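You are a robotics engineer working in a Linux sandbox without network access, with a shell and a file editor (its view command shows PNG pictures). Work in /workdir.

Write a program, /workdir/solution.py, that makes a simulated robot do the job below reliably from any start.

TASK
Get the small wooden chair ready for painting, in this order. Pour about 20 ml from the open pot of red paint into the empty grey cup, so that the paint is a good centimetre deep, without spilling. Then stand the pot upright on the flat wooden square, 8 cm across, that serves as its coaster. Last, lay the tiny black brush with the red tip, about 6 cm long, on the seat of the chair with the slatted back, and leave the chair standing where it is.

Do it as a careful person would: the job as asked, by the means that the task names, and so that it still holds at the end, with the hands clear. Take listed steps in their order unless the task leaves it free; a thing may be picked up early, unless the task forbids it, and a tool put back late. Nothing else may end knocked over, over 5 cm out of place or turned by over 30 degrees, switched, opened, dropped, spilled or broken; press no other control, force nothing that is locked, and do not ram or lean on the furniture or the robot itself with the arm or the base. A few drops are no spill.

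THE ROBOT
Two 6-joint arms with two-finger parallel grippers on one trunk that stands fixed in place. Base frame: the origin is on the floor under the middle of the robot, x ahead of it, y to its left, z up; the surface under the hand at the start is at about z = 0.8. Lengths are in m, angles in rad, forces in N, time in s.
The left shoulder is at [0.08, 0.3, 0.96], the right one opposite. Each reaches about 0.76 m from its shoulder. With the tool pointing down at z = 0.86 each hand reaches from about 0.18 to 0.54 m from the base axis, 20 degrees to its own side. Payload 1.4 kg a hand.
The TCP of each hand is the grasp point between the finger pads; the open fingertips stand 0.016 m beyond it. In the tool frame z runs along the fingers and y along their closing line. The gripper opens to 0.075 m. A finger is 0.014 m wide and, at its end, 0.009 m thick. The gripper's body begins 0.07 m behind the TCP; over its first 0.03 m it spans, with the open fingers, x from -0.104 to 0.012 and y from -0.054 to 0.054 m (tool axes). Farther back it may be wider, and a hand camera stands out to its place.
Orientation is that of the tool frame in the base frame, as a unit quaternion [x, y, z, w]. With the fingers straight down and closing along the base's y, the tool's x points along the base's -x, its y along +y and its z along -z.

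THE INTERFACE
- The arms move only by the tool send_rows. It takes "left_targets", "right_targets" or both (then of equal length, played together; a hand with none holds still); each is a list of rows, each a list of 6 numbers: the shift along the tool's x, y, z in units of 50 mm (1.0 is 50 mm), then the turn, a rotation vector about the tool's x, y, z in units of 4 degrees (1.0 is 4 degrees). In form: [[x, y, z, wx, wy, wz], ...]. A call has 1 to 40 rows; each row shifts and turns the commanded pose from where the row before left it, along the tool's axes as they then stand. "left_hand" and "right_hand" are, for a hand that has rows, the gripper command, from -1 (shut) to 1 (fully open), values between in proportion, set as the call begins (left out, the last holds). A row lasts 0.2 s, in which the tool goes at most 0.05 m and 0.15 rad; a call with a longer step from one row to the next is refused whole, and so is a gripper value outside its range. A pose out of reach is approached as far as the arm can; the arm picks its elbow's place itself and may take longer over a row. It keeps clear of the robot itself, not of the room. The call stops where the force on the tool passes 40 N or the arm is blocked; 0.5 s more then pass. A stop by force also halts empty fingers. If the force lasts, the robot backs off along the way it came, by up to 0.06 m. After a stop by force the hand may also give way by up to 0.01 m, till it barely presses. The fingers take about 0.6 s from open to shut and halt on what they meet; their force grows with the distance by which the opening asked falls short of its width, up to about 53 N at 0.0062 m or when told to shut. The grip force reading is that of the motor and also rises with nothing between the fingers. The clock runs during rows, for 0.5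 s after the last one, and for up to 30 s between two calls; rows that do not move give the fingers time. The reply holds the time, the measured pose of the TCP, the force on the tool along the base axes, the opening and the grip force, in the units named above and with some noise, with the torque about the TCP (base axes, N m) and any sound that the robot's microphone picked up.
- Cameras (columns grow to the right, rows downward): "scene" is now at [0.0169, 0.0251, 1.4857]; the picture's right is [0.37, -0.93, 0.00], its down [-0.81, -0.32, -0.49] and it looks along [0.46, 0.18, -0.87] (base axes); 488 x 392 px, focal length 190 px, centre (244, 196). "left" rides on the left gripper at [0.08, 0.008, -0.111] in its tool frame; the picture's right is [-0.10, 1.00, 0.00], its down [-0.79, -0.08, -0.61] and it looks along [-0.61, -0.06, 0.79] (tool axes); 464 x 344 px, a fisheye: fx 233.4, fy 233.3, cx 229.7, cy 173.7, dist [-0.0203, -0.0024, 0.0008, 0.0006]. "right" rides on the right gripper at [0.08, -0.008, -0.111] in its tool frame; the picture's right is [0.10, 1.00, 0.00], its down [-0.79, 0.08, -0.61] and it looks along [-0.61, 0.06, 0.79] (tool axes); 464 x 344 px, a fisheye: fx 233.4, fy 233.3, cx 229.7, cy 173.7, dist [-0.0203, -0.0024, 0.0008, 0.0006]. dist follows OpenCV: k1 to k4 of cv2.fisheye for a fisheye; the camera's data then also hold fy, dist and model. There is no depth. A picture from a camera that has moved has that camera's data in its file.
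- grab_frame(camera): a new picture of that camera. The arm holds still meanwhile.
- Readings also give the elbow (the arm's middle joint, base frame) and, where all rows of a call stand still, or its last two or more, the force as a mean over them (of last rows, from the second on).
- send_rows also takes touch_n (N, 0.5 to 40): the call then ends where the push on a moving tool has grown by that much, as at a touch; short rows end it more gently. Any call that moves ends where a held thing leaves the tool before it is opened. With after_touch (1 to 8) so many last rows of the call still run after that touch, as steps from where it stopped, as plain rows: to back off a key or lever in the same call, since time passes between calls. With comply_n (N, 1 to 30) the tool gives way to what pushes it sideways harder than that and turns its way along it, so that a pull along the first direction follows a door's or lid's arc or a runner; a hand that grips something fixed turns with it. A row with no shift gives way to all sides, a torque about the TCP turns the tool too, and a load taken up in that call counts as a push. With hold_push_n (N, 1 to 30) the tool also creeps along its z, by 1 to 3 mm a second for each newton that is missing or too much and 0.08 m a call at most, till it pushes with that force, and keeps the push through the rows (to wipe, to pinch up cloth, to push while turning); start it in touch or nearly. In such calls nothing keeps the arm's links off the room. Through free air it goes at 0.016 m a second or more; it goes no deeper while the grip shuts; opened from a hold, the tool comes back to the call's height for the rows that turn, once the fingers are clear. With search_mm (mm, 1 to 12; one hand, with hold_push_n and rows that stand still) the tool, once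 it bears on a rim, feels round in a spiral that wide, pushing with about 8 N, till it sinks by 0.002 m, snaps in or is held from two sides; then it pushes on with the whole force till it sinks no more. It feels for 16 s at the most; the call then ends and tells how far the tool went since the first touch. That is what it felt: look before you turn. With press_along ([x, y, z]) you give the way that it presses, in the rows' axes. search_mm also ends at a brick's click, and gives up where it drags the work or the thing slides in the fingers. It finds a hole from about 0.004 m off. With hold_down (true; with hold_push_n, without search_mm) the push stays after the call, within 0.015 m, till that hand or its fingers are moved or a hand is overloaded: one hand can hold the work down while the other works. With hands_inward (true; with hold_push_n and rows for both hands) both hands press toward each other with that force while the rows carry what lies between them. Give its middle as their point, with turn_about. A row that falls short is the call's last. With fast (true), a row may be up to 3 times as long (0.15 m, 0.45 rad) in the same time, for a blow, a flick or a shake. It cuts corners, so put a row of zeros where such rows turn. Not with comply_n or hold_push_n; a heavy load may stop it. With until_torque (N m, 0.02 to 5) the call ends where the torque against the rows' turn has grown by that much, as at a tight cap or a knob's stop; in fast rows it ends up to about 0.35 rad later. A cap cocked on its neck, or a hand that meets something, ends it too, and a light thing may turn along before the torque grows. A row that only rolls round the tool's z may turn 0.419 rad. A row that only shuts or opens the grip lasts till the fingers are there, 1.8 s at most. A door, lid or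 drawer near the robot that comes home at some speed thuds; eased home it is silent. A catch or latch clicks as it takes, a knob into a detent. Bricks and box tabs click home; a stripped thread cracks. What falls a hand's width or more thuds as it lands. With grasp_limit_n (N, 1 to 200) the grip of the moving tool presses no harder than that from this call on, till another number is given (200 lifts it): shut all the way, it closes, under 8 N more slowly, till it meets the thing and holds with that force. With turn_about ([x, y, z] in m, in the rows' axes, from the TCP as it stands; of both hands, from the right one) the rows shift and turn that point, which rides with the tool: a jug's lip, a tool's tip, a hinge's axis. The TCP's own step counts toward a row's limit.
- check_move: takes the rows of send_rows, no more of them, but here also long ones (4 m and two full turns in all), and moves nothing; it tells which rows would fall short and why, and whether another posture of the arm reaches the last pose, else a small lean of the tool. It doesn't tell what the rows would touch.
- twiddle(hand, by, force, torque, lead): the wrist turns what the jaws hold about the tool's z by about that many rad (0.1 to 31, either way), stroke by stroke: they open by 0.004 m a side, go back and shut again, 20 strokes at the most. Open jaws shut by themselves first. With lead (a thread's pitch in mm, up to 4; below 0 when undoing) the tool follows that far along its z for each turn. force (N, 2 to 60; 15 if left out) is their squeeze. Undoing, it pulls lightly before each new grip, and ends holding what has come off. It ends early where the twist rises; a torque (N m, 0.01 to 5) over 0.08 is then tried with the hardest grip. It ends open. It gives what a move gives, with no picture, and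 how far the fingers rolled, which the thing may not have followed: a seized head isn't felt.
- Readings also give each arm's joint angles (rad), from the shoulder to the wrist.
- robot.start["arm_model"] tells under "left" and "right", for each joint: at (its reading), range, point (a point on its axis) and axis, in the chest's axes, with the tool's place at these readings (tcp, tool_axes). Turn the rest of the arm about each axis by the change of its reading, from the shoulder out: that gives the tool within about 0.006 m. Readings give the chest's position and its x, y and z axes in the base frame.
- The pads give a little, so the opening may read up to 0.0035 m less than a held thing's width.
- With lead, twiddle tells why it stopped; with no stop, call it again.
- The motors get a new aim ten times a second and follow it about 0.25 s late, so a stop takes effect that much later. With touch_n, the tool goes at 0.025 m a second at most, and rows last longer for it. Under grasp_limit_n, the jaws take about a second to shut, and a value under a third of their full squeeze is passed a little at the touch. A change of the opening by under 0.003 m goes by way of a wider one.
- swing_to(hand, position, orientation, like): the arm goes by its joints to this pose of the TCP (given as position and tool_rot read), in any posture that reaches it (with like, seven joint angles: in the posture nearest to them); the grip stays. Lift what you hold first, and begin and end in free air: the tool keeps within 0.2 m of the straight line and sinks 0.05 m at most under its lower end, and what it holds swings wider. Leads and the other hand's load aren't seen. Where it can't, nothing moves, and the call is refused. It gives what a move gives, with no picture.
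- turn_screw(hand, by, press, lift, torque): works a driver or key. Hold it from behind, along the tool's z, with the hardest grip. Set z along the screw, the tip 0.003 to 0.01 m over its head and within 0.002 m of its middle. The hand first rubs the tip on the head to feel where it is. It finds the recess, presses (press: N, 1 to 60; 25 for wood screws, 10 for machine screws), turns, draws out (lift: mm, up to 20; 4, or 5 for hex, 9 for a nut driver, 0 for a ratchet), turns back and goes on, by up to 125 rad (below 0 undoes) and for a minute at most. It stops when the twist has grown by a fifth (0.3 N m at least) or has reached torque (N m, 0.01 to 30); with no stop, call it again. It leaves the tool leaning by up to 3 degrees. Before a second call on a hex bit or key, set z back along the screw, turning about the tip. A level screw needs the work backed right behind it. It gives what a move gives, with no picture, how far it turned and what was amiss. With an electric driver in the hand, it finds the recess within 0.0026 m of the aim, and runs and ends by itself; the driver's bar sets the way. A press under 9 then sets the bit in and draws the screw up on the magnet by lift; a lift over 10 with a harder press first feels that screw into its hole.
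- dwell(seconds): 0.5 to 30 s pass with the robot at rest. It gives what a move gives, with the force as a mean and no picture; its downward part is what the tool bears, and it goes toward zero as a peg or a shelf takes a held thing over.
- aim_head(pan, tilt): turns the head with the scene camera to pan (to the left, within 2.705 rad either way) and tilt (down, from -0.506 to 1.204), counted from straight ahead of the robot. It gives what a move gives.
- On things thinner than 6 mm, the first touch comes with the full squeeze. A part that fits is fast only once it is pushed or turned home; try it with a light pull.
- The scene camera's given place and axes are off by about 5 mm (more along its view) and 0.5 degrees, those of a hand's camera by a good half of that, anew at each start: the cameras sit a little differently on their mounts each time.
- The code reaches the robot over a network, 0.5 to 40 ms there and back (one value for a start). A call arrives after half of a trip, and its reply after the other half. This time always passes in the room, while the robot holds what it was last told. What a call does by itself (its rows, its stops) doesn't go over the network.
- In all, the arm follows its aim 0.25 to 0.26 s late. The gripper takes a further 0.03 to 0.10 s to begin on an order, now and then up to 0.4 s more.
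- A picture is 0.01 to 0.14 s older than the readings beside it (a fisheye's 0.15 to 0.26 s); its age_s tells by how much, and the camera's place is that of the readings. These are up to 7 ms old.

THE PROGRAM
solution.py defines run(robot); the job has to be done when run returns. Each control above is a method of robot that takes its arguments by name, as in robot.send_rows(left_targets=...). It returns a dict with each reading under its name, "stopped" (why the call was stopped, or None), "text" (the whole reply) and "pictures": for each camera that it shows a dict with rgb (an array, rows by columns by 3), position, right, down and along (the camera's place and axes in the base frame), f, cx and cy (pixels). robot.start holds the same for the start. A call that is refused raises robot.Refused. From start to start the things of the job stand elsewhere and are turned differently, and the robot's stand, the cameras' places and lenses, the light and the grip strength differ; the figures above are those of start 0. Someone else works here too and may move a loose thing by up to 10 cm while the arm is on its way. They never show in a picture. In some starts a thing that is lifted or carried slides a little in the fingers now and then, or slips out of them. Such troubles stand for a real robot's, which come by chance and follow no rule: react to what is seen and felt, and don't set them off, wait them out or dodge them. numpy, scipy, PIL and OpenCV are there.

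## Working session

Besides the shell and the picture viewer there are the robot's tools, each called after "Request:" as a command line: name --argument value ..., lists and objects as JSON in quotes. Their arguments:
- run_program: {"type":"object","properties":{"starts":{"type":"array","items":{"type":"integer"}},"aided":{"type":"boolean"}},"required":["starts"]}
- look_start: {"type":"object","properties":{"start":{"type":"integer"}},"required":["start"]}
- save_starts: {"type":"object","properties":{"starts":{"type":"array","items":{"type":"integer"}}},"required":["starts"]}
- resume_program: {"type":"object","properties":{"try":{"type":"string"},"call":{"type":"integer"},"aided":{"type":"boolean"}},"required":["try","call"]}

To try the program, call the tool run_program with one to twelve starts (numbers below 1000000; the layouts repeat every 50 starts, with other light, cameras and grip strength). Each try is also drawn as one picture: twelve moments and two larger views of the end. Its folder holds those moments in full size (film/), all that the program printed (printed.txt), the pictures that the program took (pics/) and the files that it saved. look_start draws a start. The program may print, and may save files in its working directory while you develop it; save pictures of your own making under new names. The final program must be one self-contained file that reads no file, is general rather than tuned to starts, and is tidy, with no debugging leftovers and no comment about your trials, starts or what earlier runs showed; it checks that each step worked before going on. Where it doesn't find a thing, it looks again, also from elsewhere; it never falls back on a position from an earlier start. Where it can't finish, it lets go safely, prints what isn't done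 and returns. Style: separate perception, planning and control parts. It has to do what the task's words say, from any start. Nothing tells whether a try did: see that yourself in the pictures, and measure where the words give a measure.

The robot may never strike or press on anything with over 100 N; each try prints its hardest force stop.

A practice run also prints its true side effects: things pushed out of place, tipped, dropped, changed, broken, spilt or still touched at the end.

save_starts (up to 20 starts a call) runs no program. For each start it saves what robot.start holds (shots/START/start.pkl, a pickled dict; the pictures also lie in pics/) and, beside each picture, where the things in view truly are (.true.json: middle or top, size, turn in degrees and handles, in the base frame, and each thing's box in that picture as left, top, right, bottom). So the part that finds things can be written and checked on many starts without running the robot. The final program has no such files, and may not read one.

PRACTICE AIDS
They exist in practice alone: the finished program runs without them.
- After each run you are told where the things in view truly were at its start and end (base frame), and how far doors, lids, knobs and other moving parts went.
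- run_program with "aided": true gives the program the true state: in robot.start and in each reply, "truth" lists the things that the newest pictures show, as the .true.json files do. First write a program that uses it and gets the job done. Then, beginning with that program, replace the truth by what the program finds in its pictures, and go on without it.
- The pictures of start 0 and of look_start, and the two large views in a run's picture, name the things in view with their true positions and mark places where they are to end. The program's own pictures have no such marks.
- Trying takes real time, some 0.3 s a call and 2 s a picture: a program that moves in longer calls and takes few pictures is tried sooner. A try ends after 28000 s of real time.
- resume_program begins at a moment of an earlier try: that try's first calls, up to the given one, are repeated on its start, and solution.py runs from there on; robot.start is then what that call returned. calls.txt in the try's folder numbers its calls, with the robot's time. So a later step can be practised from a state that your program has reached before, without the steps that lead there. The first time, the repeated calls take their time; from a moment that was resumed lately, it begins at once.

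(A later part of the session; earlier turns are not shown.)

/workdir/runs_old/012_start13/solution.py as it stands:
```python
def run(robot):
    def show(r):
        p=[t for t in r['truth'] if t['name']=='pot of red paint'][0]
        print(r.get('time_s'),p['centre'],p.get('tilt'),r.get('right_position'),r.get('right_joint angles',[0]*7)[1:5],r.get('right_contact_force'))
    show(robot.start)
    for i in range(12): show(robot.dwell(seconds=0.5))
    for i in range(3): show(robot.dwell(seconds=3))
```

```bash
cd /workdir && ls && cat dev/build.sh && python -m dev.sum 030 | head -150
```

```text
dev
pics
runs
runs_old
shots
solution.py
src
start0
#!/bin/bash
cd /workdir
if [ "$1" = final ]; then cat src/[a-e]*.py | grep -v '^ *note(' > solution.py; else cat src/[a-e]*.py dev/logwrap.py > solution.py; fi
python -c "import ast;ast.parse(open('solution.py').read())" && wc -l solution.py
== 030_start202 [10] pot right p5 l0 | [41] depth 52.4 13.1 13.3 | [56] depth 60.2 20.3 20. | [60] pot right p3 l0 stop [0.5,-0.15,0.8] | [76] touch [-0.,0.3,-1.5] | [84] pot right p50 l0 | [109] touch [4.1,1.,2.3] | [116] on coaster [2.5,1.4,9.] | [117] brush left p0 l0 | [145] touch [0.3,0.7,4.5] | [152] on seat [3.1,-6.8,70.8] | cpu 45
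== 030_start203 [10] pot left p44 l0 stop [0.5,0.33,0.8] | [36] touch [5.7,0.6,2.5] | [44] pot left p5 l0 | [78] depth 53.8 14.3 14.3 | [93] depth 59.4 19.6 19.3 | [97] pot left p5 l1 stop [0.47,-0.03,0.8] | [115] touch [-1.6,-0.6,1.] | [125] pot right p36 l0 | [150] touch [2.,0.1,-0.8] | [157] on coaster [-0.9,-0.6,6.6] | [158] brush left p40 l0 | [186] touch [2.5,-0.7,3.8] | [193] on seat [7.9,-4.,67.8] | cpu 73
== 030_start205 [10] pot right p5 l0 | [44] depth 52.6 12.4 11.1 | [59] depth 60.6 21. 21.3 | [63] pot right p5 l-0 stop [0.44,-0.06,0.8] | [78] touch [0.9,0.9,-3.3] | [86] pot right p44 l0 | [112] touch [4.2,-0.1,-2.5] | [119] on coaster [4.6,2.7,5.3] | [120] brush left p10 l0 | [123] sight cup NONE w23.9 | [141] sight cup NONE w3.7 | [151] touch [0.4,0.2,-0.4] | [158] on seat [7.6,1.,72.8] | cpu 50
== 030_start206 [10] pot left p5 l0 | [42] depth 51.8 12.3 12.4 | [57] depth 60.2 20.6 20.8 | [61] pot left p5 l-1 stop [0.47,0.12,0.8] | [77] touch [1.3,-0.4,1.1] | [85] pot right p44 l0 | [113] touch [4.,2.6,2.3] | [120] on coaster [3.8,2.7,10.] | [121] brush left p0 l0 | [148] touch [-0.6,0.3,1.6] | [155] on seat [14.5,-3.8,71.2] | cpu 75
== 030_start207 [10] pot right p44 l0 stop [0.44,0.18,0.8] | [37] touch [3.2,2.6,0.] | [45] pot left p5 l0 | [76] depth 52.3 12.8 12.8 | [92] depth 60.2 20.8 21.3 | [96] pot left p6 l0 stop [0.44,0.03,0.8] | [111] touch [-0.3,0.3,0.8] | [119] pot right p36 l0 | [143] touch [4.1,1.9,2.2] | [150] on coaster [4.5,1.4,9.6] | [151] brush left p20 l0 | [154] sight cup NONE w24.0 | [176] touch [-0.2,0.1,6.4] | [184] on seat [7.8,3.7,69.5] | cpu 50
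== 030_start208 [10] pot right p5 l0 | [41] depth 52.3 13.4 14.4 | [56] depth 58.9 19.6 20.1 | [60] pot right p5 l-0 stop [0.44,-0.06,0.8] | [76] touch [1.9,1.5,5.] | [84] pot right p50 l0 | [114] touch [4.6,0.9,-1.8] | [121] on coaster [7.4,1.8,8.1] | [122] brush left p10 l0 | [151] touch [0.5,0.1,4.8] | [158] on seat [3.2,1.7,72.4] | cpu 62
== 030_start211 [10] pot right p5 l0 | [42] depth 52.3 11.5 9.2 | [59] depth 61. 21.4 21.8 | [63] pot right p5 l0 | [77] touch [1.1,0.6,1.1] | [84] on coaster [-2.3,1.2,8.3] | [85] brush left p10 l0 | [113] touch [-0.1,1.2,3.] | [120] on seat [19.4,-1.4,68.7] | cpu 43
== 030_start212 [10] pot right p50 l0 stop [0.47,0.15,0.8] | [32] touch [2.2,3.1,10.8] | [40] pot left p5 l0 | [43] sight cup NONE w74.7 | [72] depth 53.3 11.4 7.9 | [89] depth 62.7 21.5 19.6 | [93] pot left p1 l0 stop [0.44,0.24,0.8] | [110] touch [-0.6,1.3,1.4] | [118] pot right p50 l0 | [121] sight chair NONE w74.9 | [145] touch [2.8,0.8,-1.6] | [152] on coaster [-0.3,3.9,10.6] | [153] brush left p30 l0 | [183] touch [1.8,-0.,-1.5] | [190] on seat [10.7,0.4,68.1] | cpu 77
== 030_start214 [10] pot right p30 l0 stop [0.44,0.03,0.8] | [37] touch [3.1,1.8,3.7] | [45] pot left p10 l0 | [77] depth 52.5 12.6 11.9 | [92] depth 59.8 20.2 20.4 | [96] pot left p9 l1 stop [0.44,0.12,0.8] | [109] touch [0.6,-1.8,4.8] | [117] pot right p44 l0 | [143] touch [3.,-0.6,-0.9] | [150] on coaster [3.1,2.6,6.4] | [151] brush left p40 l0 | [154] sight chair NONE w23.8 | [184] touch [1.2,-0.2,-0.5] | [191] on seat [11.7,2.,68.5] | cpu 79
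== 030_start216 [10] pot right p10 l0 | [43] depth 53. 13.3 12.8 | [58] depth 60.2 20.6 20.9 | [62] pot right p10 l-0 | [64] sight cup NONE w46.1 | [74] touch [-1.3,-0.2,3.8] | [81] on coaster [-1.2,-2.6,11.2] | [82] brush left p10 l0 | [109] touch [0.2,-0.2,2.9] | [116] on seat [12.7,-0.3,73.6] | cpu 42
== 030_start217 [10] pot right p25 l0 | [21] Trying again: the right arm stopped: stopped in row 7 (right hand): the held thing left the tool; the commanded pose is now the measured one. | [25] pot right p25 l0 | [38] Trying again: the right arm stopped: stopped in row 7 (right hand): the held thing left the tool; the commanded pose is now the measured one. | [42] pot right p25 l0 | [73] depth 52. 12.5 None | [87] depth 59.9 20.2 None | [91] pot right p21 l-0 | [105] touch [1.3,0.2,0.1] | [112] on coaster [0.1,-1.6,8.9] | [113] brush left p30 l0 | [146] touch [0.8,0.,0.7] | [153] on seat [11.8,-5.8,68.] | cpu 55
== 030_start221 [10] pot left p5 l0 | [41] depth 53.2 10.4 6.9 | [58] depth 63.6 22.2 20.1 | [62] pot left p5 l-0 stop [0.41,0.33,0.8] | [77] touch [0.6,-0.6,2.8] | [85] pot left p44 l0 | [110] touch [3.8,-2.5,2.1] | [117] on coaster [1.9,-2.9,10.8] | [118] brush left p30 l0 | [148] touch [1.7,0.6,2.] | [155] on seat [6.2,-2.2,68.6] | cpu 59
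```

```bash
cd /workdir && wc -l src/*.py && cat src/a_geometry.py src/b1_outlines.py
```

```text
  304 src/a_geometry.py
  290 src/b1_outlines.py
  268 src/b2_fit.py
   98 src/b3_scene.py
  221 src/c1_paths.py
  242 src/c2_plans.py
  172 src/d_control.py
  445 src/e_task.py
 2040 total
"""Pour paint into the cup, stand the pot on its coaster, lay the brush on the chair.

The file has five parts: geometry, perception, planning, control and the job itself.
Lengths are in metres and angles in radians; poses are in the robot's base frame.
"""
import contextlib
import copy
import itertools
from dataclasses import dataclass, field, replace

import cv2
import numpy as np
from scipy import ndimage
from scipy.spatial.transform import Rotation

# ======================================================================================
# Geometry: poses, the arms' kinematics and the sizes of the things
# ======================================================================================

UP = np.array([0.0, 0.0, 1.0])
TABLE_Z = 0.8
SIDES = {"left": 1.0, "right": -1.0}

POT_RADIUS, POT_HEIGHT, POT_MOUTH = 0.024, 0.047, 0.0208
POT_LABEL, POT_NECK, POT_INSIDE = (0.0058, 0.0282), (0.0225, 0.0435), (0.0223, 0.043)
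CUP_RADIUS, CUP_HEIGHT, CUP_MOUTH, CUP_LIP = 0.030, 0.046, 0.0278, 0.0011
CUP_WALL = (0.0203, 0.0289)
CUP_FLOOR = (0.0197, 0.0032)
COASTER_HALF, COASTER_HEIGHT = (0.035, 0.034), 0.009
BRUSH_HALF, BRUSH_RADIUS, BRUSH_HANDLE = 0.029, 0.0022, (-0.0194, 0.0136)
SEAT_HALF, SEAT_HEIGHT, CHAIR_HEIGHT, CHAIR_BACK = (0.0365, 0.0345), 0.070, 0.170, (-0.033, -0.047)

SHOULDER_OFFSET, UPPER_ARM, FOREARM, ELBOW_ZERO = 0.0197, 0.264, 0.2524, 0.2401
WRIST_DROP, HAND_LENGTH, HAND_OFFSET = 0.0741, 0.1662, 0.0439
FINGERTIP, FULL_OPENING = 0.016, 0.075
CAMERA_IN_TOOL = np.array([0.08, 0.0, -0.111])


def rad(degrees):
    return np.radians(np.asarray(degrees, float))


def norm(v):
    return np.linalg.norm(v, axis=-1)


def unit(v):
    v = np.asarray(v, float)
    return v / np.maximum(norm(v), 1e-12)[..., None]


def dot(a, b):
    return np.sum(a * b, axis=-1)


def vector(x, y, z):
    return np.stack(np.broadcast_arrays(x, y, z), axis=-1).astype(float)


def heading(azimuth):
    return vector(np.cos(azimuth), np.sin(azimuth), 0.0)


def azimuth_of(v):
    return np.arctan2(v[..., 1], v[..., 0])


def angle_between(a, b):
    return np.arctan2(norm(np.cross(a, b)), dot(a, b))


def wrap(angle):
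    return (angle + np.pi) % (2 * np.pi) - np.pi


def turn(rotvec):
    """Rotation matrices for rotation vectors of any batch shape."""
    rotvec = np.asarray(rotvec, float)
    return Rotation.from_rotvec(rotvec.reshape(-1, 3)).as_matrix().reshape(rotvec.shape + (3,))


def turn_vector(rot):
    return Rotation.from_matrix(rot.reshape(-1, 3, 3)).as_rotvec().reshape(rot.shape[:-1])


def yawed(angle):
    return turn(vector(0.0, 0.0, angle))


def align(a, b):
    """The shortest rotation that takes the direction a to the direction b."""
    return turn(unit(np.cross(a, b)) * angle_between(a, b)[..., None])


def grid(*axes):
    """All combinations of the given values, as one flat array for each axis."""
    return [g.ravel() for g in np.meshgrid(*axes, indexing="ij")]


@dataclass
class Pose:
    """A position and a rotation matrix; both may carry leading batch dimensions."""
    pos: np.ndarray
    rot: np.ndarray = field(default_factory=lambda: np.eye(3))

    def __matmul__(self, other):
        return Pose(self.point(other.pos), self.rot @ other.rot)

    def __getitem__(self, index):
        return Pose(self.pos[index], self.rot[index])

    def point(self, local):
        return self.pos + (self.rot @ np.asarray(local, float)[..., None])[..., 0]

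    def points(self, local):
        return self.pos[..., None, :] + local @ np.swapaxes(self.rot, -1, -2)

    def inverse(self):
        back = np.swapaxes(self.rot, -1, -2)
        return Pose(-(back @ self.pos[..., None])[..., 0], back)

    def shifted(self, by):
        return Pose(self.pos + by, self.rot)

    def axis(self, index):
        return self.rot[..., index]

    @property
    def yaw(self):
        return azimuth_of(self.axis(0))

    @property
    def tilt(self):
        return np.arccos(np.clip(self.rot[..., 2, 2], -1.0, 1.0))


def turn_between(a, b):
    return norm(turn_vector(np.swapaxes(a.rot, -1, -2) @ b.rot))


def on_table(x, y, yaw=0.0):
    return Pose(vector(x, y, TABLE_Z), yawed(yaw))


def pitched(angle):
    """Tips the top back toward -x, and so swings what points down forward."""
    return turn(vector(0.0, -angle, 0.0))


def tool_rotation(azimuth, pitch):
    """Fingers down and closing level, pitched forward along the azimuth."""
    return yawed(azimuth) @ pitched(pitch - np.pi)


def blend(start, goal, share):
    """The pose, or the poses, so large a share of the way from start to goal."""
    share = np.asarray(share)[..., None]
    return Pose(start.pos + share * (goal.pos - start.pos),
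                start.rot @ turn(share * turn_vector(start.rot.T @ goal.rot)))


def straight_line(start, goal, step=0.01):
    count = int(max(norm(goal.pos - start.pos), 0.2 * turn_between(start, goal)) / step) + 2
    return blend(start, goal, np.linspace(0.0, 1.0, count))


@dataclass
class Post:
    """An upright cylinder that stands on the table."""
    centre: np.ndarray
    radius: float
    height: float

    def distance(self, points):
        across = norm(points[..., :2] - self.centre[:2]) - self.radius
        above = points[..., 2] - TABLE_Z - self.height
        outside = np.hypot(np.maximum(across, 0.0), np.maximum(above, 0.0))
        return outside + np.minimum(np.maximum(across, above), 0.0)


@dataclass
class Block:
    pose: Pose
    half: tuple

    def distance(self, points):
        excess = np.abs((points - self.pose.pos) @ self.pose.rot) - self.half
        return norm(np.maximum(excess, 0.0)) + np.minimum(excess.max(axis=-1), 0.0)

    def hide(self, points, eye):
        """Which of the lines of sight through the points meet the block."""
        origin, rays = (eye - self.pose.pos) @ self.pose.rot, (points - eye) @ self.pose.rot
        middle, half = -origin / (rays + 1e-12), np.abs(self.half / (rays + 1e-12))
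        return (middle - half).max(axis=-1) < (middle + half).min(axis=-1)

    def ridges(self, spacing):
        """Rows of points along those of the block's edges that are long enough."""
        for axis, a, b in itertools.product(range(3), (-1, 1), (-1, 1)):
            count = int(2 * self.half[axis] / spacing)
            if count > 1:
                signs = vector(np.linspace(-1, 1, 2 * count + 1)[1::2], a, b)
                yield self.pose.points(np.roll(signs, axis, axis=1) * self.half)


@dataclass
class Balls:
    centres: np.ndarray
    radii: np.ndarray

    def __add__(self, other):
        return Balls(np.vstack([self.centres, other.centres]), np.append(self.radii, other.radii))

    def distance(self, points):
        points, centres = points.astype(np.float32), self.centres.astype(np.float32)
        square = (points ** 2).sum(-1)[..., None] - 2 * points @ centres.T + (centres ** 2).sum(-1)
        return (np.sqrt(np.maximum(square, 0.0)) - self.radii.astype(np.float32)).min(axis=-1)

    def hide(self, points, eye):
        """Which of the points have a ball between them and the eye."""
        centres = self.centres - eye
        along = unit(points - eye) @ centres.T
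        met = (dot(centres, centres) - along ** 2 < self.radii ** 2) & (along > self.radii)
        return (met & (along < norm(points - eye)[..., None])).any(axis=-1)


NO_BALLS = Balls(np.zeros((0, 3)), np.zeros(0))


def shoulder_axis(side):
    return np.array([0.06, 0.3 * SIDES[side], 0.96])


def arm_chain(side, joints):
    """The tool's pose, the shoulder, elbow and wrist points, and the wrist yaw axis, for
    joints given as swing, shoulder, elbow bend, wrist pitch, wrist yaw and roll."""
    swing, lift, bend, wrist_pitch, yaw, roll = (joints[..., [i]] for i in range(6))
    out = heading(swing[..., 0])
    shoulder = shoulder_axis(side) + SHOULDER_OFFSET * out
    elbow = shoulder + UPPER_ARM * (np.sin(lift) * out + np.cos(lift) * UP)
    wrist = elbow + FOREARM * (np.sin(lift + bend) * out + np.cos(lift + bend) * UP)
    pitch = np.pi - lift - bend - ELBOW_ZERO - wrist_pitch
    ahead = np.sin(pitch) * out - np.cos(pitch) * UP
    yaw_axis = -np.cos(pitch) * out - np.sin(pitch) * UP
    z = np.cos(yaw) * ahead + np.sin(yaw) * np.cross(UP, out)
    x = np.cos(roll) * yaw_axis + np.sin(roll) * np.cross(z, yaw_axis)
    tcp = wrist + WRIST_DROP * ahead + HAND_LENGTH * z + HAND_OFFSET * x
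    return Pose(tcp, np.stack([x, np.cross(z, x), z], axis=-1)), shoulder, elbow, wrist, yaw_axis


def forward(side, joints):
    return arm_chain(side, joints)[0]


def inverse(side, pose, least_bend=0.0):
    """Elbow-up joints for a tool pose; one beyond reach gives the least bend of the elbow."""
    x, z = pose.axis(0), pose.axis(2)
    hub = pose.pos - HAND_OFFSET * x - HAND_LENGTH * z - shoulder_axis(side)
    swing = azimuth_of(hub)
    out = heading(swing)
    yaw = np.arcsin(np.clip(dot(z, np.cross(UP, out)), -1.0, 1.0))
    pitch = np.arctan2(dot(z, out), -z[..., 2])
    reach = dot(hub, out) - SHOULDER_OFFSET - WRIST_DROP * np.sin(pitch)
    rise = hub[..., 2] + WRIST_DROP * np.cos(pitch)
    cosine = (reach ** 2 + rise ** 2 - UPPER_ARM ** 2 - FOREARM ** 2) / (2 * UPPER_ARM * FOREARM)
    bend = np.arccos(np.clip(cosine, -1.0, np.cos(least_bend)))
    lift = np.arctan2(reach, rise) - np.arctan2(FOREARM * np.sin(bend),
                                                UPPER_ARM + FOREARM * np.cos(bend))
    yaw_axis = -np.cos(pitch)[..., None] * out - np.sin(pitch)[..., None] * UP
    roll = np.arctan2(dot(x, np.cross(z, yaw_axis)), dot(x, yaw_axis))
    wrist_pitch = np.pi - pitch - lift - bend - ELBOW_ZERO
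    return np.stack([swing, lift, bend, wrist_pitch, yaw, roll], axis=-1)


def gravity_load(side, joints, payload):
    """The moment on each joint, in kg m, of rough masses at elbow, wrist, hand and TCP."""
    def raised_mass(q):
        tool, _, elbow, wrist, _ = arm_chain(side, q)
        hand = tool.point([-HAND_OFFSET, 0.0, -0.14])
        return (elbow + 0.9 * wrist + hand + payload * tool.pos)[..., 2]

    joints = joints[..., None, :]
    return (raised_mass(joints + 1e-4 * np.eye(6)) - raised_mass(joints)) / 1e-4


JOINT_LOW = np.array([-1.7, -1.0, 0.2, -1.49, -1.49, -2.02])
JOINT_HIGH = np.array([1.7, 1.9, 2.72, 1.49, 1.49, 2.02])


def joint_slack(joints, spare=0.0):
    """About how far the tool can still move before a joint ends; below 0 it is past one."""
    room = np.minimum(joints - JOINT_LOW, JOINT_HIGH - joints)
    stretch = 0.25 * (UPPER_ARM + FOREARM) / 2 * (joints[..., 2] ** 2 - JOINT_LOW[2] ** 2)
    return np.minimum((room * [0.3, 0.3, 0.2, 0.15, 0.15, 0.1]).min(axis=-1), stretch + spare)


def nearest_joints(side, poses):
    """The joints for the poses, or for as near to them as the arm can stretch."""
    return inverse(side, poses, JOINT_LOW[2] + 0.06)


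def reach_slack(side, poses, give=0.0):
    """The joints' slack at the poses, where the tool may stop short of them by `give`."""
    joints = nearest_joints(side, poses)
    return joint_slack(joints, give - norm(forward(side, joints).pos - poses.pos))


# ======================================================================================
# Perception: outline models of the things, sought in and fitted to the pictures
# ======================================================================================

# Colour contrasts, as weights on red, green and blue after dividing by the table's colour.
DARK = -np.ones(3) / 3
RED = np.array([1.0, -1.0, 0.0])
WARM = np.array([1.0, 0.0, -1.0])

CLOSE_RANGE, DISC_SPOTS = 0.55, 40


def table_points(step, x=(0.26, 0.80), y=(-0.42, 0.54)):
    return vector(*grid(np.arange(*x, step), np.arange(*y, step)), TABLE_Z)


class Picture:
    """A camera picture with its geometry; `screens` are balls that may hide things.
    `glare` is the share of the table that is overexposed, which falsifies its colour."""

    def __init__(self, shot, screens=NO_BALLS):
        axes = np.array([shot["right"], shot["down"], shot["along"]]).T
        self.camera = Pose(np.array(shot["position"]), Rotation.from_matrix(axes).as_matrix())
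        self.focal = np.array([shot["f"], shot.get("fy", shot["f"])])
        self.centre = np.array([shot["cx"], shot["cy"]])
        self.lens = shot.get("dist")
        self.from_hand = self.lens is not None
        self.screens = screens
        self.colours = shot["rgb"].astype(np.float32)
        table = table_points(0.015)
        samples = self.sample(self.project(table[self.shows(table)]))
        bright = samples[samples.min(axis=1) >= np.median(samples.min(axis=1))]
        self.colours /= np.median(bright, axis=0)
        self.glare = np.mean(samples.max(axis=1) > 250)

    def project(self, points):
        local = (points - self.camera.pos) @ self.camera.rot
        if self.from_hand:
            angle = np.arctan2(norm(local[..., :2]), local[..., 2])
            bent = angle * np.polyval([*self.lens[::-1], 1.0], angle ** 2)
            flat = unit(local[..., :2]) * bent[..., None]
        else:
            flat = local[..., :2] / np.maximum(local[..., 2:], 1e-3)
        return self.centre + self.focal * flat

    def pixel_size(self, point):
        return norm(point - self.camera.pos) / self.focal[0]

    def sample(self, pixels, image=None):
        image = self.colours if image is None else image
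        count = pixels.size // 2
        padded = np.resize(pixels.astype(np.float32), (count // 1024 + 1, 1024, 2))
        values = cv2.remap(image, padded, None, cv2.INTER_LINEAR, borderMode=cv2.BORDER_REPLICATE)
        return values.reshape((-1,) + image.shape[2:])[:count].reshape(
            pixels.shape[:-1] + image.shape[2:])

    def shows(self, points):
        """Which points lie inside the picture with no screen in front of them."""
        pixels = self.project(points)
        seen = ((pixels > 2) & (pixels < np.array(self.colours.shape[1::-1]) - 3)).all(axis=-1)
        seen &= not self.from_hand or norm(pixels - self.centre) < 0.98 * self.focal[0]
        return seen & ~self.screens.hide(points, self.camera.pos)

    def behind(self, screens):
        """The same picture with further screens."""
        picture = copy.copy(self)
        picture.screens = self.screens + screens
        return picture


def edge(points, inward, contrast, eye, reverse=-1.0):
    """Outline samples: the point, the way across the edge, the contrast that rises that way,
    and how much the reverse contrast counts (-1: against the edge, 1: just as well)."""
    across = unit(np.cross(np.gradient(points, axis=0), points - eye))
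    across *= np.sign(dot(across, inward))[:, None]
    return np.hstack([points, across, np.tile([*contrast, reverse], (len(points), 1))])


def arc(radius, height, middle, half_span, count=16):
    return radius * heading(middle + np.linspace(-half_span, half_span, count)) + height * UP


def grazing_angle(radius, height, flare, eye):
    """How far round from the eye's side a round wall, widening upward by `flare`, is seen."""
    return np.arccos(np.clip((radius + flare * (eye[2] - height)) / norm(eye[:2]), -1.0, 1.0))


def pot_outline(eye):
    """The red label, the red neck ring and the far side of the rim."""
    facing, half = azimuth_of(eye), grazing_angle(POT_RADIUS, 0.0, 0.0, eye)
    parts = [edge(arc(POT_RADIUS, POT_LABEL[0], facing, 0.8 * half), UP, 4 * RED, eye),
             edge(arc(POT_RADIUS, POT_LABEL[1], facing, 0.8 * half), -UP, 4 * RED, eye),
             edge(arc(POT_NECK[0], POT_NECK[1], facing, 0.8 * half), UP, 4 * RED, eye)]
    rim = arc(POT_NECK[0], POT_HEIGHT, facing + np.pi, np.pi - half, 20)
    parts.append(edge(rim, POT_HEIGHT * UP - rim, 4 * RED + 2 * DARK, eye))
    for outward in heading(facing + np.array([-half, half])):
        side = POT_RADIUS * outward + np.linspace(0.007, 0.024, 10)[:, None] * UP
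        parts.append(edge(side, -outward, 4 * RED, eye))
    if norm(eye) > CLOSE_RANGE:
        return parts
    mouth = arc(POT_MOUTH, POT_HEIGHT - 0.0005, facing + np.pi, 1.2, 16)
    mouth = edge(mouth, mouth - POT_HEIGHT * UP, 8 * RED, eye)
    return [np.vstack([parts[0], parts[4]]), np.vstack([parts[1], parts[5]]), parts[2], np.vstack([parts[3], mouth])]


def cup_outline(eye):
    """The dark opening behind the near lip, the lip round the far side and, from close by,
    the tapering wall and its foot. Where light falls on them they outshine the table."""
    flare = (CUP_WALL[1] - CUP_WALL[0]) / CUP_HEIGHT
    facing, half = azimuth_of(eye), grazing_angle(CUP_WALL[0], 0.0, flare, eye)
    close = norm(eye) < CLOSE_RANGE
    parts = []
    for quarter in range(4):
        outer = close and quarter > 0
        lip = arc(CUP_RADIUS - CUP_LIP, CUP_HEIGHT - CUP_LIP, facing + quarter * np.pi / 2, 0.73, 16)
        part = edge(lip, -lip * [1, 1, 0], (5 if close else 8) * DARK, eye, 0.7 if outer else -1.0)
        part[:, :3] += part[:, 3:6] * (-CUP_LIP if outer else CUP_LIP)
        parts.append(part)
    if not close:
        return [parts[0], np.vstack(parts[1:])]
    if half > 1.0:
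        heights = np.linspace(0.004, 0.036, 20)[:, None]
        wall = [edge((CUP_WALL[0] + flare * heights) * outward + heights * UP, -outward, 5 * DARK, eye, 0.8)
                for outward in heading(facing + np.array([-half, half]))]
        wall.append(edge(arc(CUP_WALL[0], 0.0005, facing, 0.8 * half, 14), UP, 5 * DARK, eye, 0.8))
        parts.append(np.vstack(wall))
    return parts


def coaster_outline(eye):
    """The top face and, from close by, the foot of each darker side that faces the eye."""
    corners = vector([1, -1, -1, 1], [1, 1, -1, -1], 0) * (COASTER_HALF + (0.0,))
    parts = []
    for a, b in zip(corners, np.roll(corners, 1, axis=0)):
        foot = a + np.linspace(0.08, 0.92, 14)[:, None] * (b - a)
        top = foot + COASTER_HEIGHT * UP
        if norm(eye) < CLOSE_RANGE and dot(unit(eye - a), unit(a + b)) > 0.25:
            parts.append(np.vstack([edge(top, -(a + b), 7 * WARM - 4 * DARK, eye),
                                    edge(foot[1::2], UP, 7 * WARM + 4 * DARK, eye, 0.0)]))
        else:
            parts.append(edge(top, -(a + b), 9 * WARM, eye))
    return parts


def brush_outline(eye):
    """Both sides and both ends of the black handle, and the red tip, which points along x."""
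    ahead, middle = np.array([1.0, 0.0, 0.0]), BRUSH_RADIUS * UP
    aside = np.interp(norm(eye), [0.3, 0.7], [0.88, 1.05]) * BRUSH_RADIUS * unit(np.cross(ahead, eye))
    handle = np.linspace(BRUSH_HANDLE[0] + 0.002, BRUSH_HANDLE[1] - 0.002, 12)[:, None] * ahead
    tip = np.linspace(BRUSH_HANDLE[1] + 0.003, BRUSH_HALF - 0.007, 4)[:, None] * ahead
    span = np.linspace(-0.4, 0.4, 4)[:, None] * aside + 0.95 * np.cross(aside, ahead)
    parts = [edge(middle + handle + s * aside, -s * aside, 4 * DARK, eye) for s in (-1, 1)]
    parts.append(np.vstack([edge(middle + tip + 1.3 * s * aside, -s * aside, 6 * RED, eye)
                            for s in (-1, 1)]))
    parts.append(np.vstack([edge(middle + BRUSH_HANDLE[0] * ahead + span, ahead, 4 * DARK, eye),
                            edge(middle + BRUSH_HANDLE[1] * ahead + span, ahead, 6 * RED, eye)]))
    return parts


def beam(start, end, half_x, half_y):
    start, end = np.array(start), np.array(end)
    return Block(Pose((start + end) / 2, align(UP, unit(end - start))),
                 (half_x, half_y, norm(end - start) / 2))


def chair_timbers():
    """The seat, the legs and the back, each as a list of blocks; the chair faces along x."""
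    def rake(y, z):
        return np.interp(z, [SEAT_HEIGHT, CHAIR_HEIGHT], CHAIR_BACK), y, z

    seat = [beam((0, 0, SEAT_HEIGHT - 0.007), (0, 0, SEAT_HEIGHT), *SEAT_HALF)]
    legs = [beam((x, y, 0), (x, y, SEAT_HEIGHT), 0.005, 0.005)
            for x in (0.029, CHAIR_BACK[0]) for y in (-0.0295, 0.0295)]
    back = [beam(rake(y, SEAT_HEIGHT), rake(y, CHAIR_HEIGHT), 0.0045, 0.0055) for y in (-0.0295, 0.0295)]
    back += [beam(rake(0, z - 0.007), rake(0, z + 0.007), 0.0015, 0.0295) for z in (0.108, 0.133, 0.156)]
    return seat, legs, back


def chair_outline(eye):
    """The silhouette of the seat, of the legs and of the back. From low down, the back
    stands against whatever is behind the table, which may be more brown than it is."""
    groups = chair_timbers()
    blocks = sum(groups, [])
    parts = []
    for group, reverse in zip(groups, (-1.0, -1.0, 0.4 if eye[2] < 0.25 else -1.0)):
        samples = np.vstack([edge(line, block.pose.pos - line, 7 * WARM + 1.5 * DARK, eye, reverse)
                             for block in group for line in block.ridges(0.006)])
        beside = samples[:, :3] - 0.004 * norm(eye) * samples[:, 3:6]
        parts.append(samples[~np.any([block.hide(beside, eye) for block in blocks], axis=0)])
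    return parts


def pot_colours(spots):
    return (spots @ RED).max(axis=-1) > 0.15


def vividness(spots):
    return np.ptp(spots, axis=-1) / (spots.max(axis=-1) + 0.25)


def cup_colours(spots):
    """A mouth that is grey all over, unlike the lids with their coloured dabs."""
    vivid = vividness(spots[..., :DISC_SPOTS, :])
    return (vivid.max(axis=-1) < 0.25) & (np.median(vivid, axis=-1) < 0.18) & used_cup_colours(spots)


def used_cup_colours(spots):
    """A mouth that is shaded but not black, with neither green nor blue in it."""
    mouth = spots[..., :DISC_SPOTS, :]
    darkest, lighter = np.percentile(-mouth @ DARK, [0, 85], axis=-1)
    return ((mouth @ RED).min(axis=-1) > -0.08) & (darkest < 0.38) & (lighter > 0.24)


def close_cup_colours(spots):
    """Grey from mouth to foot, but for some paint."""
    grey = (vividness(spots) < 0.19) & (spots @ WARM < 0.06)
    paint = spots @ RED > 0.4 * spots[..., 0]
    lighter = np.percentile(-spots[..., :DISC_SPOTS, :] @ DARK, 85, axis=-1)
    return (np.mean(grey | paint, axis=-1) > 0.88) & (np.mean(grey, axis=-1) > 0.6) & (lighter > 0.18)


def coaster_colours(spots):
    """Pale wood, more yellow than the chair's."""
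    warm, red = np.median(spots @ WARM, axis=-1), np.median(spots @ RED, axis=-1)
    return ((spots @ WARM).min(axis=-1) > 0.02) & (red < 0.75 * warm) & (red < 0.2)


def brush_colours(spots):
    """A dark middle with bare table round it."""
    around = spots[..., 1:, :]
    darker = spots[..., 0, :] @ DARK - np.percentile(around @ DARK, 30, axis=-1) > 0.1
    return darker & (np.percentile(np.abs(around @ RED), 50, axis=-1) < 0.035)


def chair_colours(spots):
    red = np.median(spots @ RED, axis=-1)
    return (red > 0.04) & (red < 0.25)


def patch(half, height):
    return vector(*grid([0.0, -half, half], [0.0, -half, half]), height)


def disc(radius, height):
    index = np.arange(DISC_SPOTS)
    return radius * np.sqrt(index / DISC_SPOTS)[:, None] * heading(2.4 * index) + height * UP


def balls(centres, radius):
    return np.column_stack([centres, np.full(len(centres), radius)])


@dataclass(eq=False)
class Thing:
    """A kind of thing; its frame stands under its middle, on what it rests on.

    `outline` gives its edges as seen from an eye in that frame, `yaws` are the turns worth
    trying, `least_scores` are the poorest fits to accept from the head and from a hand,
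    `colours` tests the colours at `spots`, and `body` is a set of balls that fills it.
    """
    name: str
    outline: callable
    yaws: np.ndarray
    least_scores: tuple
    colours: callable
    spots: np.ndarray
    body: np.ndarray

    @property
    def middle(self):
        return self.spots[0]


POT = Thing("pot", pot_outline, rad([0]), (0.3, 0.3), pot_colours, patch(0.012, 0.025),
            balls(vector(0.0, 0.0, [0.017, 0.030]), 0.026))
CUP = Thing("cup", cup_outline, rad([0]), (0.55, 0.49), cup_colours,
            np.vstack([disc(0.022, CUP_HEIGHT), disc(0.016, 0.012)]),
            balls(vector(0.0, 0.0, [0.018, 0.034]), 0.029))
COASTER = Thing("coaster", coaster_outline, rad(np.arange(0, 90, 10)), (0.35, 0.3), coaster_colours,
                patch(0.018, COASTER_HEIGHT), balls(patch(0.024, 0.0), 0.018))
BRUSH = Thing("brush", brush_outline, rad(np.arange(0, 360, 10)), (0.47, 0.65), brush_colours,
              patch(0.014, BRUSH_RADIUS),
              balls(vector(np.linspace(-0.025, 0.025, 5), 0.0, BRUSH_RADIUS), 0.005))
CHAIR = Thing("chair", chair_outline, rad(np.arange(0, 360, 12)), (0.3, 0.34), chair_colours,
              patch(0.018, SEAT_HEIGHT),
              balls(np.vstack([patch(0.027, z)[[4, 5, 7, 8]] for z in (0.012, 0.037, 0.062)]
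                              + [vector(-0.041, *grid([-0.022, 0.022], [0.09, 0.122, 0.155]))]), 0.022))
THINGS = (POT, CUP, COASTER, BRUSH, CHAIR)
```

```bash
cd /workdir && cat src/b2_fit.py
```

```text
@dataclass
class Sighting:
    pose: Pose
    score: float
    visible: float

    @property
    def merit(self):
        return self.score * min(self.visible + 0.3, 1.0)


def edge_response(picture, pixels, steps, samples):
    rise = dot(picture.sample(pixels + steps) - picture.sample(pixels - steps), samples[:, 6:9])
    return np.where(rise > 0, rise, -rise * samples[:, 9])


def in_picture(picture, pose, samples):
    """Pixels of the outline samples, and the unit steps across the edges there."""
    pixels = picture.project(pose.points(samples[:, :3]))
    beside = picture.project(pose.points(samples[:, :3] + 0.0005 * samples[:, 3:6]))
    return pixels, unit(beside - pixels)


def numbered(parts):
    return np.vstack(parts), np.repeat(np.arange(len(parts)), [len(part) for part in parts])


def visible_outline(picture, thing, pose):
    """The outline's samples that the picture shows, their parts' numbers, and their share."""
    samples, numbers = numbered(thing.outline(pose.inverse().point(picture.camera.pos)))
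    seen = picture.shows(pose.points(samples[:, :3]))
    return samples[seen], numbers[seen], seen.mean()


def outline_score(responses, numbers):
    """From 0 to 1; high only where every part of the outline lies on a matching edge."""
    means = [np.tanh(responses[..., numbers == n]).mean(axis=-1) for n in np.unique(numbers)]
    return np.exp(np.mean(np.log(np.maximum(means, 0.0) + 0.1), axis=0)) - 0.1


def judge(picture, thing, pose):
    samples, numbers, share = visible_outline(picture, thing, pose)
    if share < 0.2:
        return Sighting(pose, 0.0, share)
    pixels, normals = in_picture(picture, pose, samples)
    responses = edge_response(picture, pixels, 1.2 * normals, samples)
    return Sighting(pose, outline_score(responses, numbers), share)


def fit(picture, thing, pose, spread, prior=None, reaches=(5, 4, 3, 2, 2, 2)):
    """Pulls the outline onto the nearest matching edges. `spread` tells how far the pose
    may differ from the prior: along the thing's x, y and z, and in turns about them."""
    prior = prior or pose
    axes = np.kron(np.eye(2), prior.rot)
    stiffness = 1 / np.square(spread)
    if len(thing.yaws) == 1:
        stiffness[5] = 1e8
    for reach in reaches:
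        samples, _, share = visible_outline(picture, thing, pose)
        if share < 0.2:
            break
        pixels, normals = in_picture(picture, pose, samples)
        offsets = np.arange(-reach, reach + 0.1, 0.25)
        probes = pixels + offsets[:, None, None] * normals
        responses = edge_response(picture, probes, normals, samples)
        best = np.argmax(responses * np.exp(-0.5 * (offsets[:, None] / reach) ** 2), axis=0)
        near = np.abs(offsets[:, None] - offsets[best]) <= 1.0
        mass = near * np.maximum(responses, 1e-3) ** 4
        found = (mass * offsets[:, None]).sum(axis=0) / mass.sum(axis=0)
        trust = 0.25 * np.tanh(np.maximum(responses[best, np.arange(len(best))], 0.0))

        pivot = pose.point(thing.middle)
        nudges = 1e-4 * axes.T
        nudged = Pose(pivot + nudges[:, :3], turn(nudges[:, 3:])) @ pose.shifted(-pivot)
        slopes = dot(picture.project(nudged.points(samples[:, :3])) - pixels, normals).T / 1e-4
        drift = np.append(pivot - prior.point(thing.middle), turn_vector(pose.rot @ prior.rot.T)) @ axes
        step = np.zeros(6)
        for _ in range(4):
            weights = trust / (1 + ((found - slopes @ step) / (0.3 * reach)) ** 2)
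            step = np.linalg.solve(slopes.T @ (weights[:, None] * slopes) + np.diag(stiffness),
                                   slopes.T @ (weights * found) - stiffness * drift)
        step = axes @ step
        pose = Pose(pivot + step[:3], turn(step[3:])) @ pose.shifted(-pivot)
    return judge(picture, thing, pose)


def search(picture, thing, places, rotations, spread, count, apart):
    """Tries the outline at all places in all rotations and fits the best few, best first."""
    eye, middle = picture.camera.pos, np.median(places, axis=0)
    width = np.clip(0.002 / picture.pixel_size(middle), 1.2, 3.0)
    bearings = wrap(azimuth_of(eye - places) - azimuth_of(eye - middle))
    facing = yawed(bearings * (np.ptp(places, axis=0).max() > 0.15))
    scores = np.zeros((len(rotations), len(places)))
    for index, rot in enumerate(rotations):
        parts = [part[::len(part) // 25 + 1] for part in thing.outline(rot.T @ (eye - middle))]
        samples, numbers = numbered(parts)
        pixels, normals = in_picture(picture, Pose(places, facing @ rot), samples)
        scores[index] = outline_score(edge_response(picture, pixels, width * normals, samples), numbers)
    sightings = []
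    while scores.max() > 0 and len(sightings) < count:
        index, best = np.unravel_index(np.argmax(scores), scores.shape)
        sightings.append(fit(picture, thing, Pose(places[best], facing[best] @ rotations[index]),
                             spread, reaches=(1.5 * width + 0.2,) * 3 + (2, 2)))
        turned = norm(turn_vector(rotations @ rotations[index].T))
        scores[norm(places - places[best]) + 0.02 * turned[:, None] < apart] = 0.0
    return sorted(sightings, key=lambda sighting: -sighting.merit)


def best_near(picture, thing, expected, reach, spread, turns=(0.0,)):
    """The best sighting within `reach` of where the thing is expected, however poor it is."""
    frame = align(UP, unit(picture.camera.pos - expected.point(thing.middle)))
    across = np.arange(-reach, reach + 0.001, 0.002)
    offsets = vector(*grid(across, across, 0.0))
    offsets = offsets[norm(offsets) < reach + 0.001]
    rotations, found = yawed(np.array(turns)) @ expected.rot, []
    for depth in [0.0, -reach / 2, reach / 2] if reach > 0.025 and thing is not BRUSH else [0.0]:
        places = expected.pos + (offsets + depth * UP) @ frame.T
        found += search(picture, thing, places, rotations, spread, 5, 0.0035)
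    found = sorted(found, key=lambda sighting: -sighting.merit)[:6]
    found = [fit(picture, thing, s.pose, spread, expected, reaches=(3, 2, 2)) for s in found]
    return max(found, default=Sighting(expected, 0.0, 0.0), key=lambda sighting: sighting.merit * np.exp(
        -(angle_between(sighting.pose.axis(2), expected.axis(2)) / 0.3) ** 2))


def track(picture, thing, expected, reach, spread, turns=(0.0,)):
    """The thing's sighting near where it is expected, or None. A narrow search may ask for less."""
    best = best_near(picture, thing, expected, reach, spread, turns)
    least = thing.least_scores[picture.from_hand] * np.interp(reach, [0.012, 0.024], [0.8, 1.0])
    return best if best.score > least else None


def has_colours(picture, thing, places, test):
    return test(picture.sample(picture.project(places[..., None, :] + thing.spots)))


def likely_places(picture, thing, places, test):
    places = places[picture.shows(places + thing.middle)]
    return places[has_colours(picture, thing, places, test)]


def coloured_right(picture, thing, sighting, test):
    near = vector([0, -1, 1, 0, 0], [0, 0, 0, -1, 1], 0) * 0.002
    return has_colours(picture, thing, sighting.pose.pos + near, test).any()


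def candidates(picture, thing, test):
    """The head's sightings of the thing anywhere on the table, where the colours pass the test."""
    places = likely_places(picture, thing, table_points(0.004), test)
    found = search(picture, thing, places, yawed(thing.yaws), ON_TABLE, 8, 0.015) if len(places) else []
    return [sighting for sighting in found if coloured_right(picture, thing, sighting, test)]


def close_candidates(picture, thing, spot, radius):
    """A hand's sightings of the thing round a spot. The outline changes much from place to
    place, so the search goes tile by tile, and at three heights, since the table's is in doubt."""
    area = table_points(0.003 if thing is BRUSH else 0.004)
    area = area[(norm(area[:, :2] - spot) < radius) & (norm(area - picture.camera.pos) < 0.9 * CLOSE_RANGE)]
    test, found = close_cup_colours if thing is CUP else thing.colours, []
    for height in [0.0] if thing is BRUSH else [0.0, -0.016, 0.016]:
        places = likely_places(picture, thing, area + height * UP, test)
        tiles = np.round((places[:, :2] - spot) / 0.1) @ [1, 10]
        for tile in np.unique(tiles):
            found += search(picture, thing, places[tiles == tile], yawed(thing.yaws), FROM_HAND,
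                            4 if thing is CHAIR else 2, 0.008)
    found = sorted(found, key=lambda sighting: -sighting.merit)[:10]
    found = [fit(picture, thing, s.pose, FROM_HAND, on_table(*s.pose.pos[:2], s.pose.yaw)) for s in found]
    return [s for s in found if s.visible > 0.7 and s.pose.tilt < rad(9) and abs(s.pose.pos[2] - TABLE_Z) < 0.033
            and has_colours(picture, thing, s.pose.pos, test)]


def body_balls(poses, without=(), margin=0.0):
    return sum((Balls(pose.points(thing.body[:, :3]), thing.body[:, 3] + margin)
                for thing, pose in poses.items() if thing not in without), NO_BALLS)


def assign(eye, options, settled):
    """The best sighting for as many things as can have one, with no thing inside or behind another."""
    def apart(one, other):
        if {one[0], other[0]} == {POT, COASTER}:
            return True
        middle, body = one[1].point(one[0].middle), body_balls(dict([other]))
        return body.distance(middle) > 0 and (other[0] is BRUSH or not body.hide(middle, eye))

    def worth(choice):
        chosen = [(thing, s) for thing, s in zip(options, choice) if s]
        placed = [(thing, s.pose) for thing, s in chosen]
        pairs = itertools.chain(itertools.permutations(placed, 2), itertools.product(placed, settled))
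        return sum(s.merit for _, s in chosen) if all(apart(*pair) for pair in pairs) else -1.0

    best = max(itertools.product(*[found[:4] + [None] for found in options.values()]), key=worth)
    return {thing: s for thing, s in zip(options, best) if s}


class Ground:
    """The table as the head camera shows it: where it is bare, and what else may stand on it.
    Whatever is neither bare table nor a known thing counts as up to 0.1 m high."""

    STEP = 0.01

    def __init__(self, picture, known):
        light = (-picture.colours @ DARK).astype(np.float32)
        tint = np.maximum(np.abs(picture.colours @ RED) / 0.05, np.abs(picture.colours @ WARM) / 0.08)
        bare = tint < np.interp(picture.glare, [0.0, 0.25], [1.0, 1.6])
        bare &= (light > 0.45) & (ndimage.morphological_gradient(light, size=3) < 0.16)
        bare = ndimage.binary_opening(bare, iterations=2).astype(np.float32)

        cells = table_points(self.STEP)
        cells = cells.reshape(len(np.unique(cells[:, 0])), -1, 3)
        voxels = cells[:, :, None] + np.arange(11)[:, None] * self.STEP * UP
        on_bare = picture.sample(picture.project(voxels), bare) > 0.5
        shown = picture.shows(voxels)
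        free = on_bare[..., 0] & shown[..., 0]
        patches = ndimage.label(free)[0]
        free = patches == np.argmax(np.bincount(patches[free]))

        eye = picture.camera.pos
        solid = np.logical_and.accumulate(~on_bare & shown & ~known.hide(2 * voxels - eye, eye), axis=2)
        beyond_front_edge = np.logical_or.accumulate(free, axis=0)
        standing = ndimage.binary_opening(solid[..., 1] & beyond_front_edge, np.ones((2, 2)))
        solid = np.pad(solid & standing[..., None], [(0, 0), (0, 0), (0, 20)])
        self.cells = cells
        self.bare_radius = self.STEP * ndimage.distance_transform_edt(np.pad(free, 1))[1:-1, 1:-1]
        self.field = self.STEP * ndimage.distance_transform_edt(~solid)

    def distance(self, points):
        index = np.moveaxis((points - self.cells[0, 0]) / self.STEP, -1, 0)
        return ndimage.map_coordinates(self.field, index, order=1, mode="nearest")

    def bare_places(self, radius):
        return self.cells[::3, ::3][self.bare_radius[::3, ::3] >= radius]


def inner_radius(depth):
    """The radius of the cup's inside at a depth of paint."""
    return CUP_FLOOR[0] + (CUP_MOUTH - CUP_FLOOR[0]) * depth / (CUP_HEIGHT - CUP_FLOOR[1])


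def millilitres(depth):
    low, high = inner_radius(0.0), inner_radius(depth)
    return 1e6 * np.pi * depth * (low ** 2 + low * high + high ** 2) / 3


def paint_depth(picture, cup):
    """How deep the paint in the cup is, from its line on the far wall; None where that is hidden."""
    eye = cup.inverse().point(picture.camera.pos)
    depths = np.arange(-0.003, 0.030, 0.0005)[:, None, None]
    wall = inner_radius(depths) * arc(1.0, 0.0, azimuth_of(eye) + np.pi, 1.1, 25)
    wall = wall + (CUP_FLOOR[1] + depths) * UP
    at_mouth = wall + (eye - wall) * (CUP_HEIGHT - wall[..., 2:]) / (eye[2] - wall[..., 2:])
    seen = (norm(at_mouth[..., :2]) < CUP_MOUTH - 0.001) & picture.shows(cup.points(wall))
    colours = picture.sample(picture.project(cup.points(wall)))
    redness = colours @ RED / (colours[..., 0] + 0.1)
    fall, usable = redness[:-6] - redness[6:], seen[:-6] & seen[6:]
    steps = np.array([np.median(f[u]) if u.sum() >= 6 else np.nan for f, u in zip(fall, usable)])
    if not np.any(steps > 0.15):
        return 0.0 if np.isfinite(steps[:12]).any() and np.median(redness[:18][seen[:18]]) < 0.2 else None
    weights = np.nan_to_num(steps - 0.75 * np.nanmax(steps)).clip(0.0)
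    weights[np.abs(np.arange(len(steps)) - np.nanargmax(steps)) > 5] = 0.0
    return float(weights @ depths[3:-3].ravel() / weights.sum())


# How far a fit may move a pose: along x, y and z, and in turns about them.
ON_TABLE = np.array([0.05, 0.05, 1e-5, 1e-4, 1e-4, 1.0])
FROM_HAND = np.array([0.03, 0.03, 0.012, 0.06, 0.06, 0.5])
IN_HAND = np.array([0.005, 0.003, 0.005, 0.04, 0.1, 0.1])
SMALL_TURNS = rad([0, -12, 12])
```

```bash
cd /workdir && cat src/b3_scene.py
```

```text
class Scene:
    """Where the things stand that are in no hand, and what else is on the table.

    `marks` are the sightings by which the head found things. `corrections` holds, for each
    thing and arm, how that arm's readings were seen to err beside the thing. `chair_range`
    is the space to keep out of while the chair's place is not known.
    """

    def __init__(self):
        self.poses, self.marks = {}, {}
        self.corrections = {thing: {} for thing in THINGS}
        self.tests = {thing: thing.colours for thing in THINGS}
        self.doubted = []
        self.ground = None
        self.chair_range = Block(on_table(0.62, 0.0), (0.3, 1.0, CHAIR_HEIGHT + 0.01))

    def place(self, thing, pose):
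        self.poses[thing] = Pose(pose.pos, yawed(pose.yaw))
        self.corrections[thing] = {}

    def forget(self, thing):
        self.corrections[thing] = {}
        self.marks.pop(thing, None)
        self.poses.pop(thing, None)

    def doubt(self, thing):
        """Forgets a thing that a closer look did not find, and trusts the head's sighting less."""
        if thing in self.marks:
            self.doubted.append((thing, self.marks[thing].pose))
        self.forget(thing)

    def follow(self, picture):
        """Follows the things in the head's picture, and forgets those that have left their places."""
        for thing, pose in list(self.poses.items()):
            view, mark = picture.behind(body_balls(self.poses, without=[thing])), self.marks.get(thing)
            if mark is None:
                sighting = track(view, thing, pose, 0.024 if thing is BRUSH else 0.036, ON_TABLE)
                if sighting and sighting.visible > 0.9 and coloured_right(view, thing, sighting, self.tests[thing]):
                    self.marks[thing] = sighting
                    self.place(thing, Pose(vector(*sighting.pose.pos[:2], pose.pos[2]), pose.rot))
                continue
            sighting = fit(view, thing, mark.pose, ON_TABLE, reaches=(3, 2, 2))
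            shift = (sighting.pose.pos - mark.pose.pos) * [1, 1, 0]
            covered = thing is COASTER and self.off_coaster() < COASTER_HALF[0]
            if sighting.visible > 0.7 and sighting.score < 0.55 * mark.score and not covered:
                self.forget(thing)
            elif sighting.visible > 0.6 and sighting.score > 0.75 * mark.score and norm(shift) > 0.004:
                mark.pose = sighting.pose
                self.place(thing, pose.shifted(shift))

    def credit(self, thing, pose):
        """How likely a place is: things for the job are within reach, and not where they were missed."""
        doubts = sum(thing is other and norm(place.pos - pose.pos) < 0.02 for other, place in self.doubted)
        distance = min(norm((pose.pos - shoulder_axis(side))[:2]) for side in SIDES)
        return 0.6 ** doubts * np.interp(distance, [0.66, 0.78], [1.0, 0.6])

    def options(self, picture, thing, spot, radius):
        """The sightings that may be the thing, best first. One on which hand and head agree counts more."""
        if not picture.from_hand:
            found = [replace(s, score=s.score * self.credit(thing, s.pose))
                     for s in candidates(picture, thing, self.tests[thing])]
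        elif thing is CHAIR and thing in self.marks:
            agreed = best_near(picture, thing, self.marks[thing].pose, 0.04, FROM_HAND, SMALL_TURNS)
            found = [replace(agreed, score=1.15 * agreed.score)]
            if agreed.merit < 0.5:
                found += close_candidates(picture, thing, spot, radius)
        else:
            found = close_candidates(picture, thing, spot, radius)
        found = [s for s in found if s.merit > thing.least_scores[picture.from_hand]]
        return sorted(found, key=lambda sighting: -sighting.merit)

    def seek(self, picture, things, spot=None, radius=None):
        """Looks for the things: with the head all over the table, with a hand round a spot. The hand
        is surer of what a thing is and of how it is turned, the head of its place among the others."""
        options = {thing: self.options(picture, thing, spot, radius) for thing in things}
        eye = picture.camera.pos
        for thing, sighting in assign(eye, options, list(self.poses.items())).items():
            if not picture.from_hand:
                self.marks[thing] = sighting
            elif thing in self.marks and norm(self.marks[thing].pose.pos - sighting.pose.pos) > 0.06:
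                self.doubt(thing)
            self.place(thing, on_table(*self.marks.get(thing, sighting).pose.pos[:2], sighting.pose.yaw))
            if thing is CHAIR and picture.from_hand:
                self.chair_range = Post(sighting.pose.pos, 0.18, CHAIR_HEIGHT + 0.01)
        if POT in things and self.off_coaster() < COASTER_HALF[0]:
            ray = eye - self.poses[POT].pos
            self.place(POT, self.poses[POT].shifted(COASTER_HEIGHT * ray / ray[2]))

    def off_coaster(self):
        """How far the pot stands from the coaster's middle."""
        if POT not in self.poses or COASTER not in self.poses:
            return np.inf
        return norm((self.poses[POT].pos - self.poses[COASTER].pos)[:2])

    def map_ground(self, picture):
        self.ground = Ground(picture, body_balls(self.poses, margin=0.012))
```

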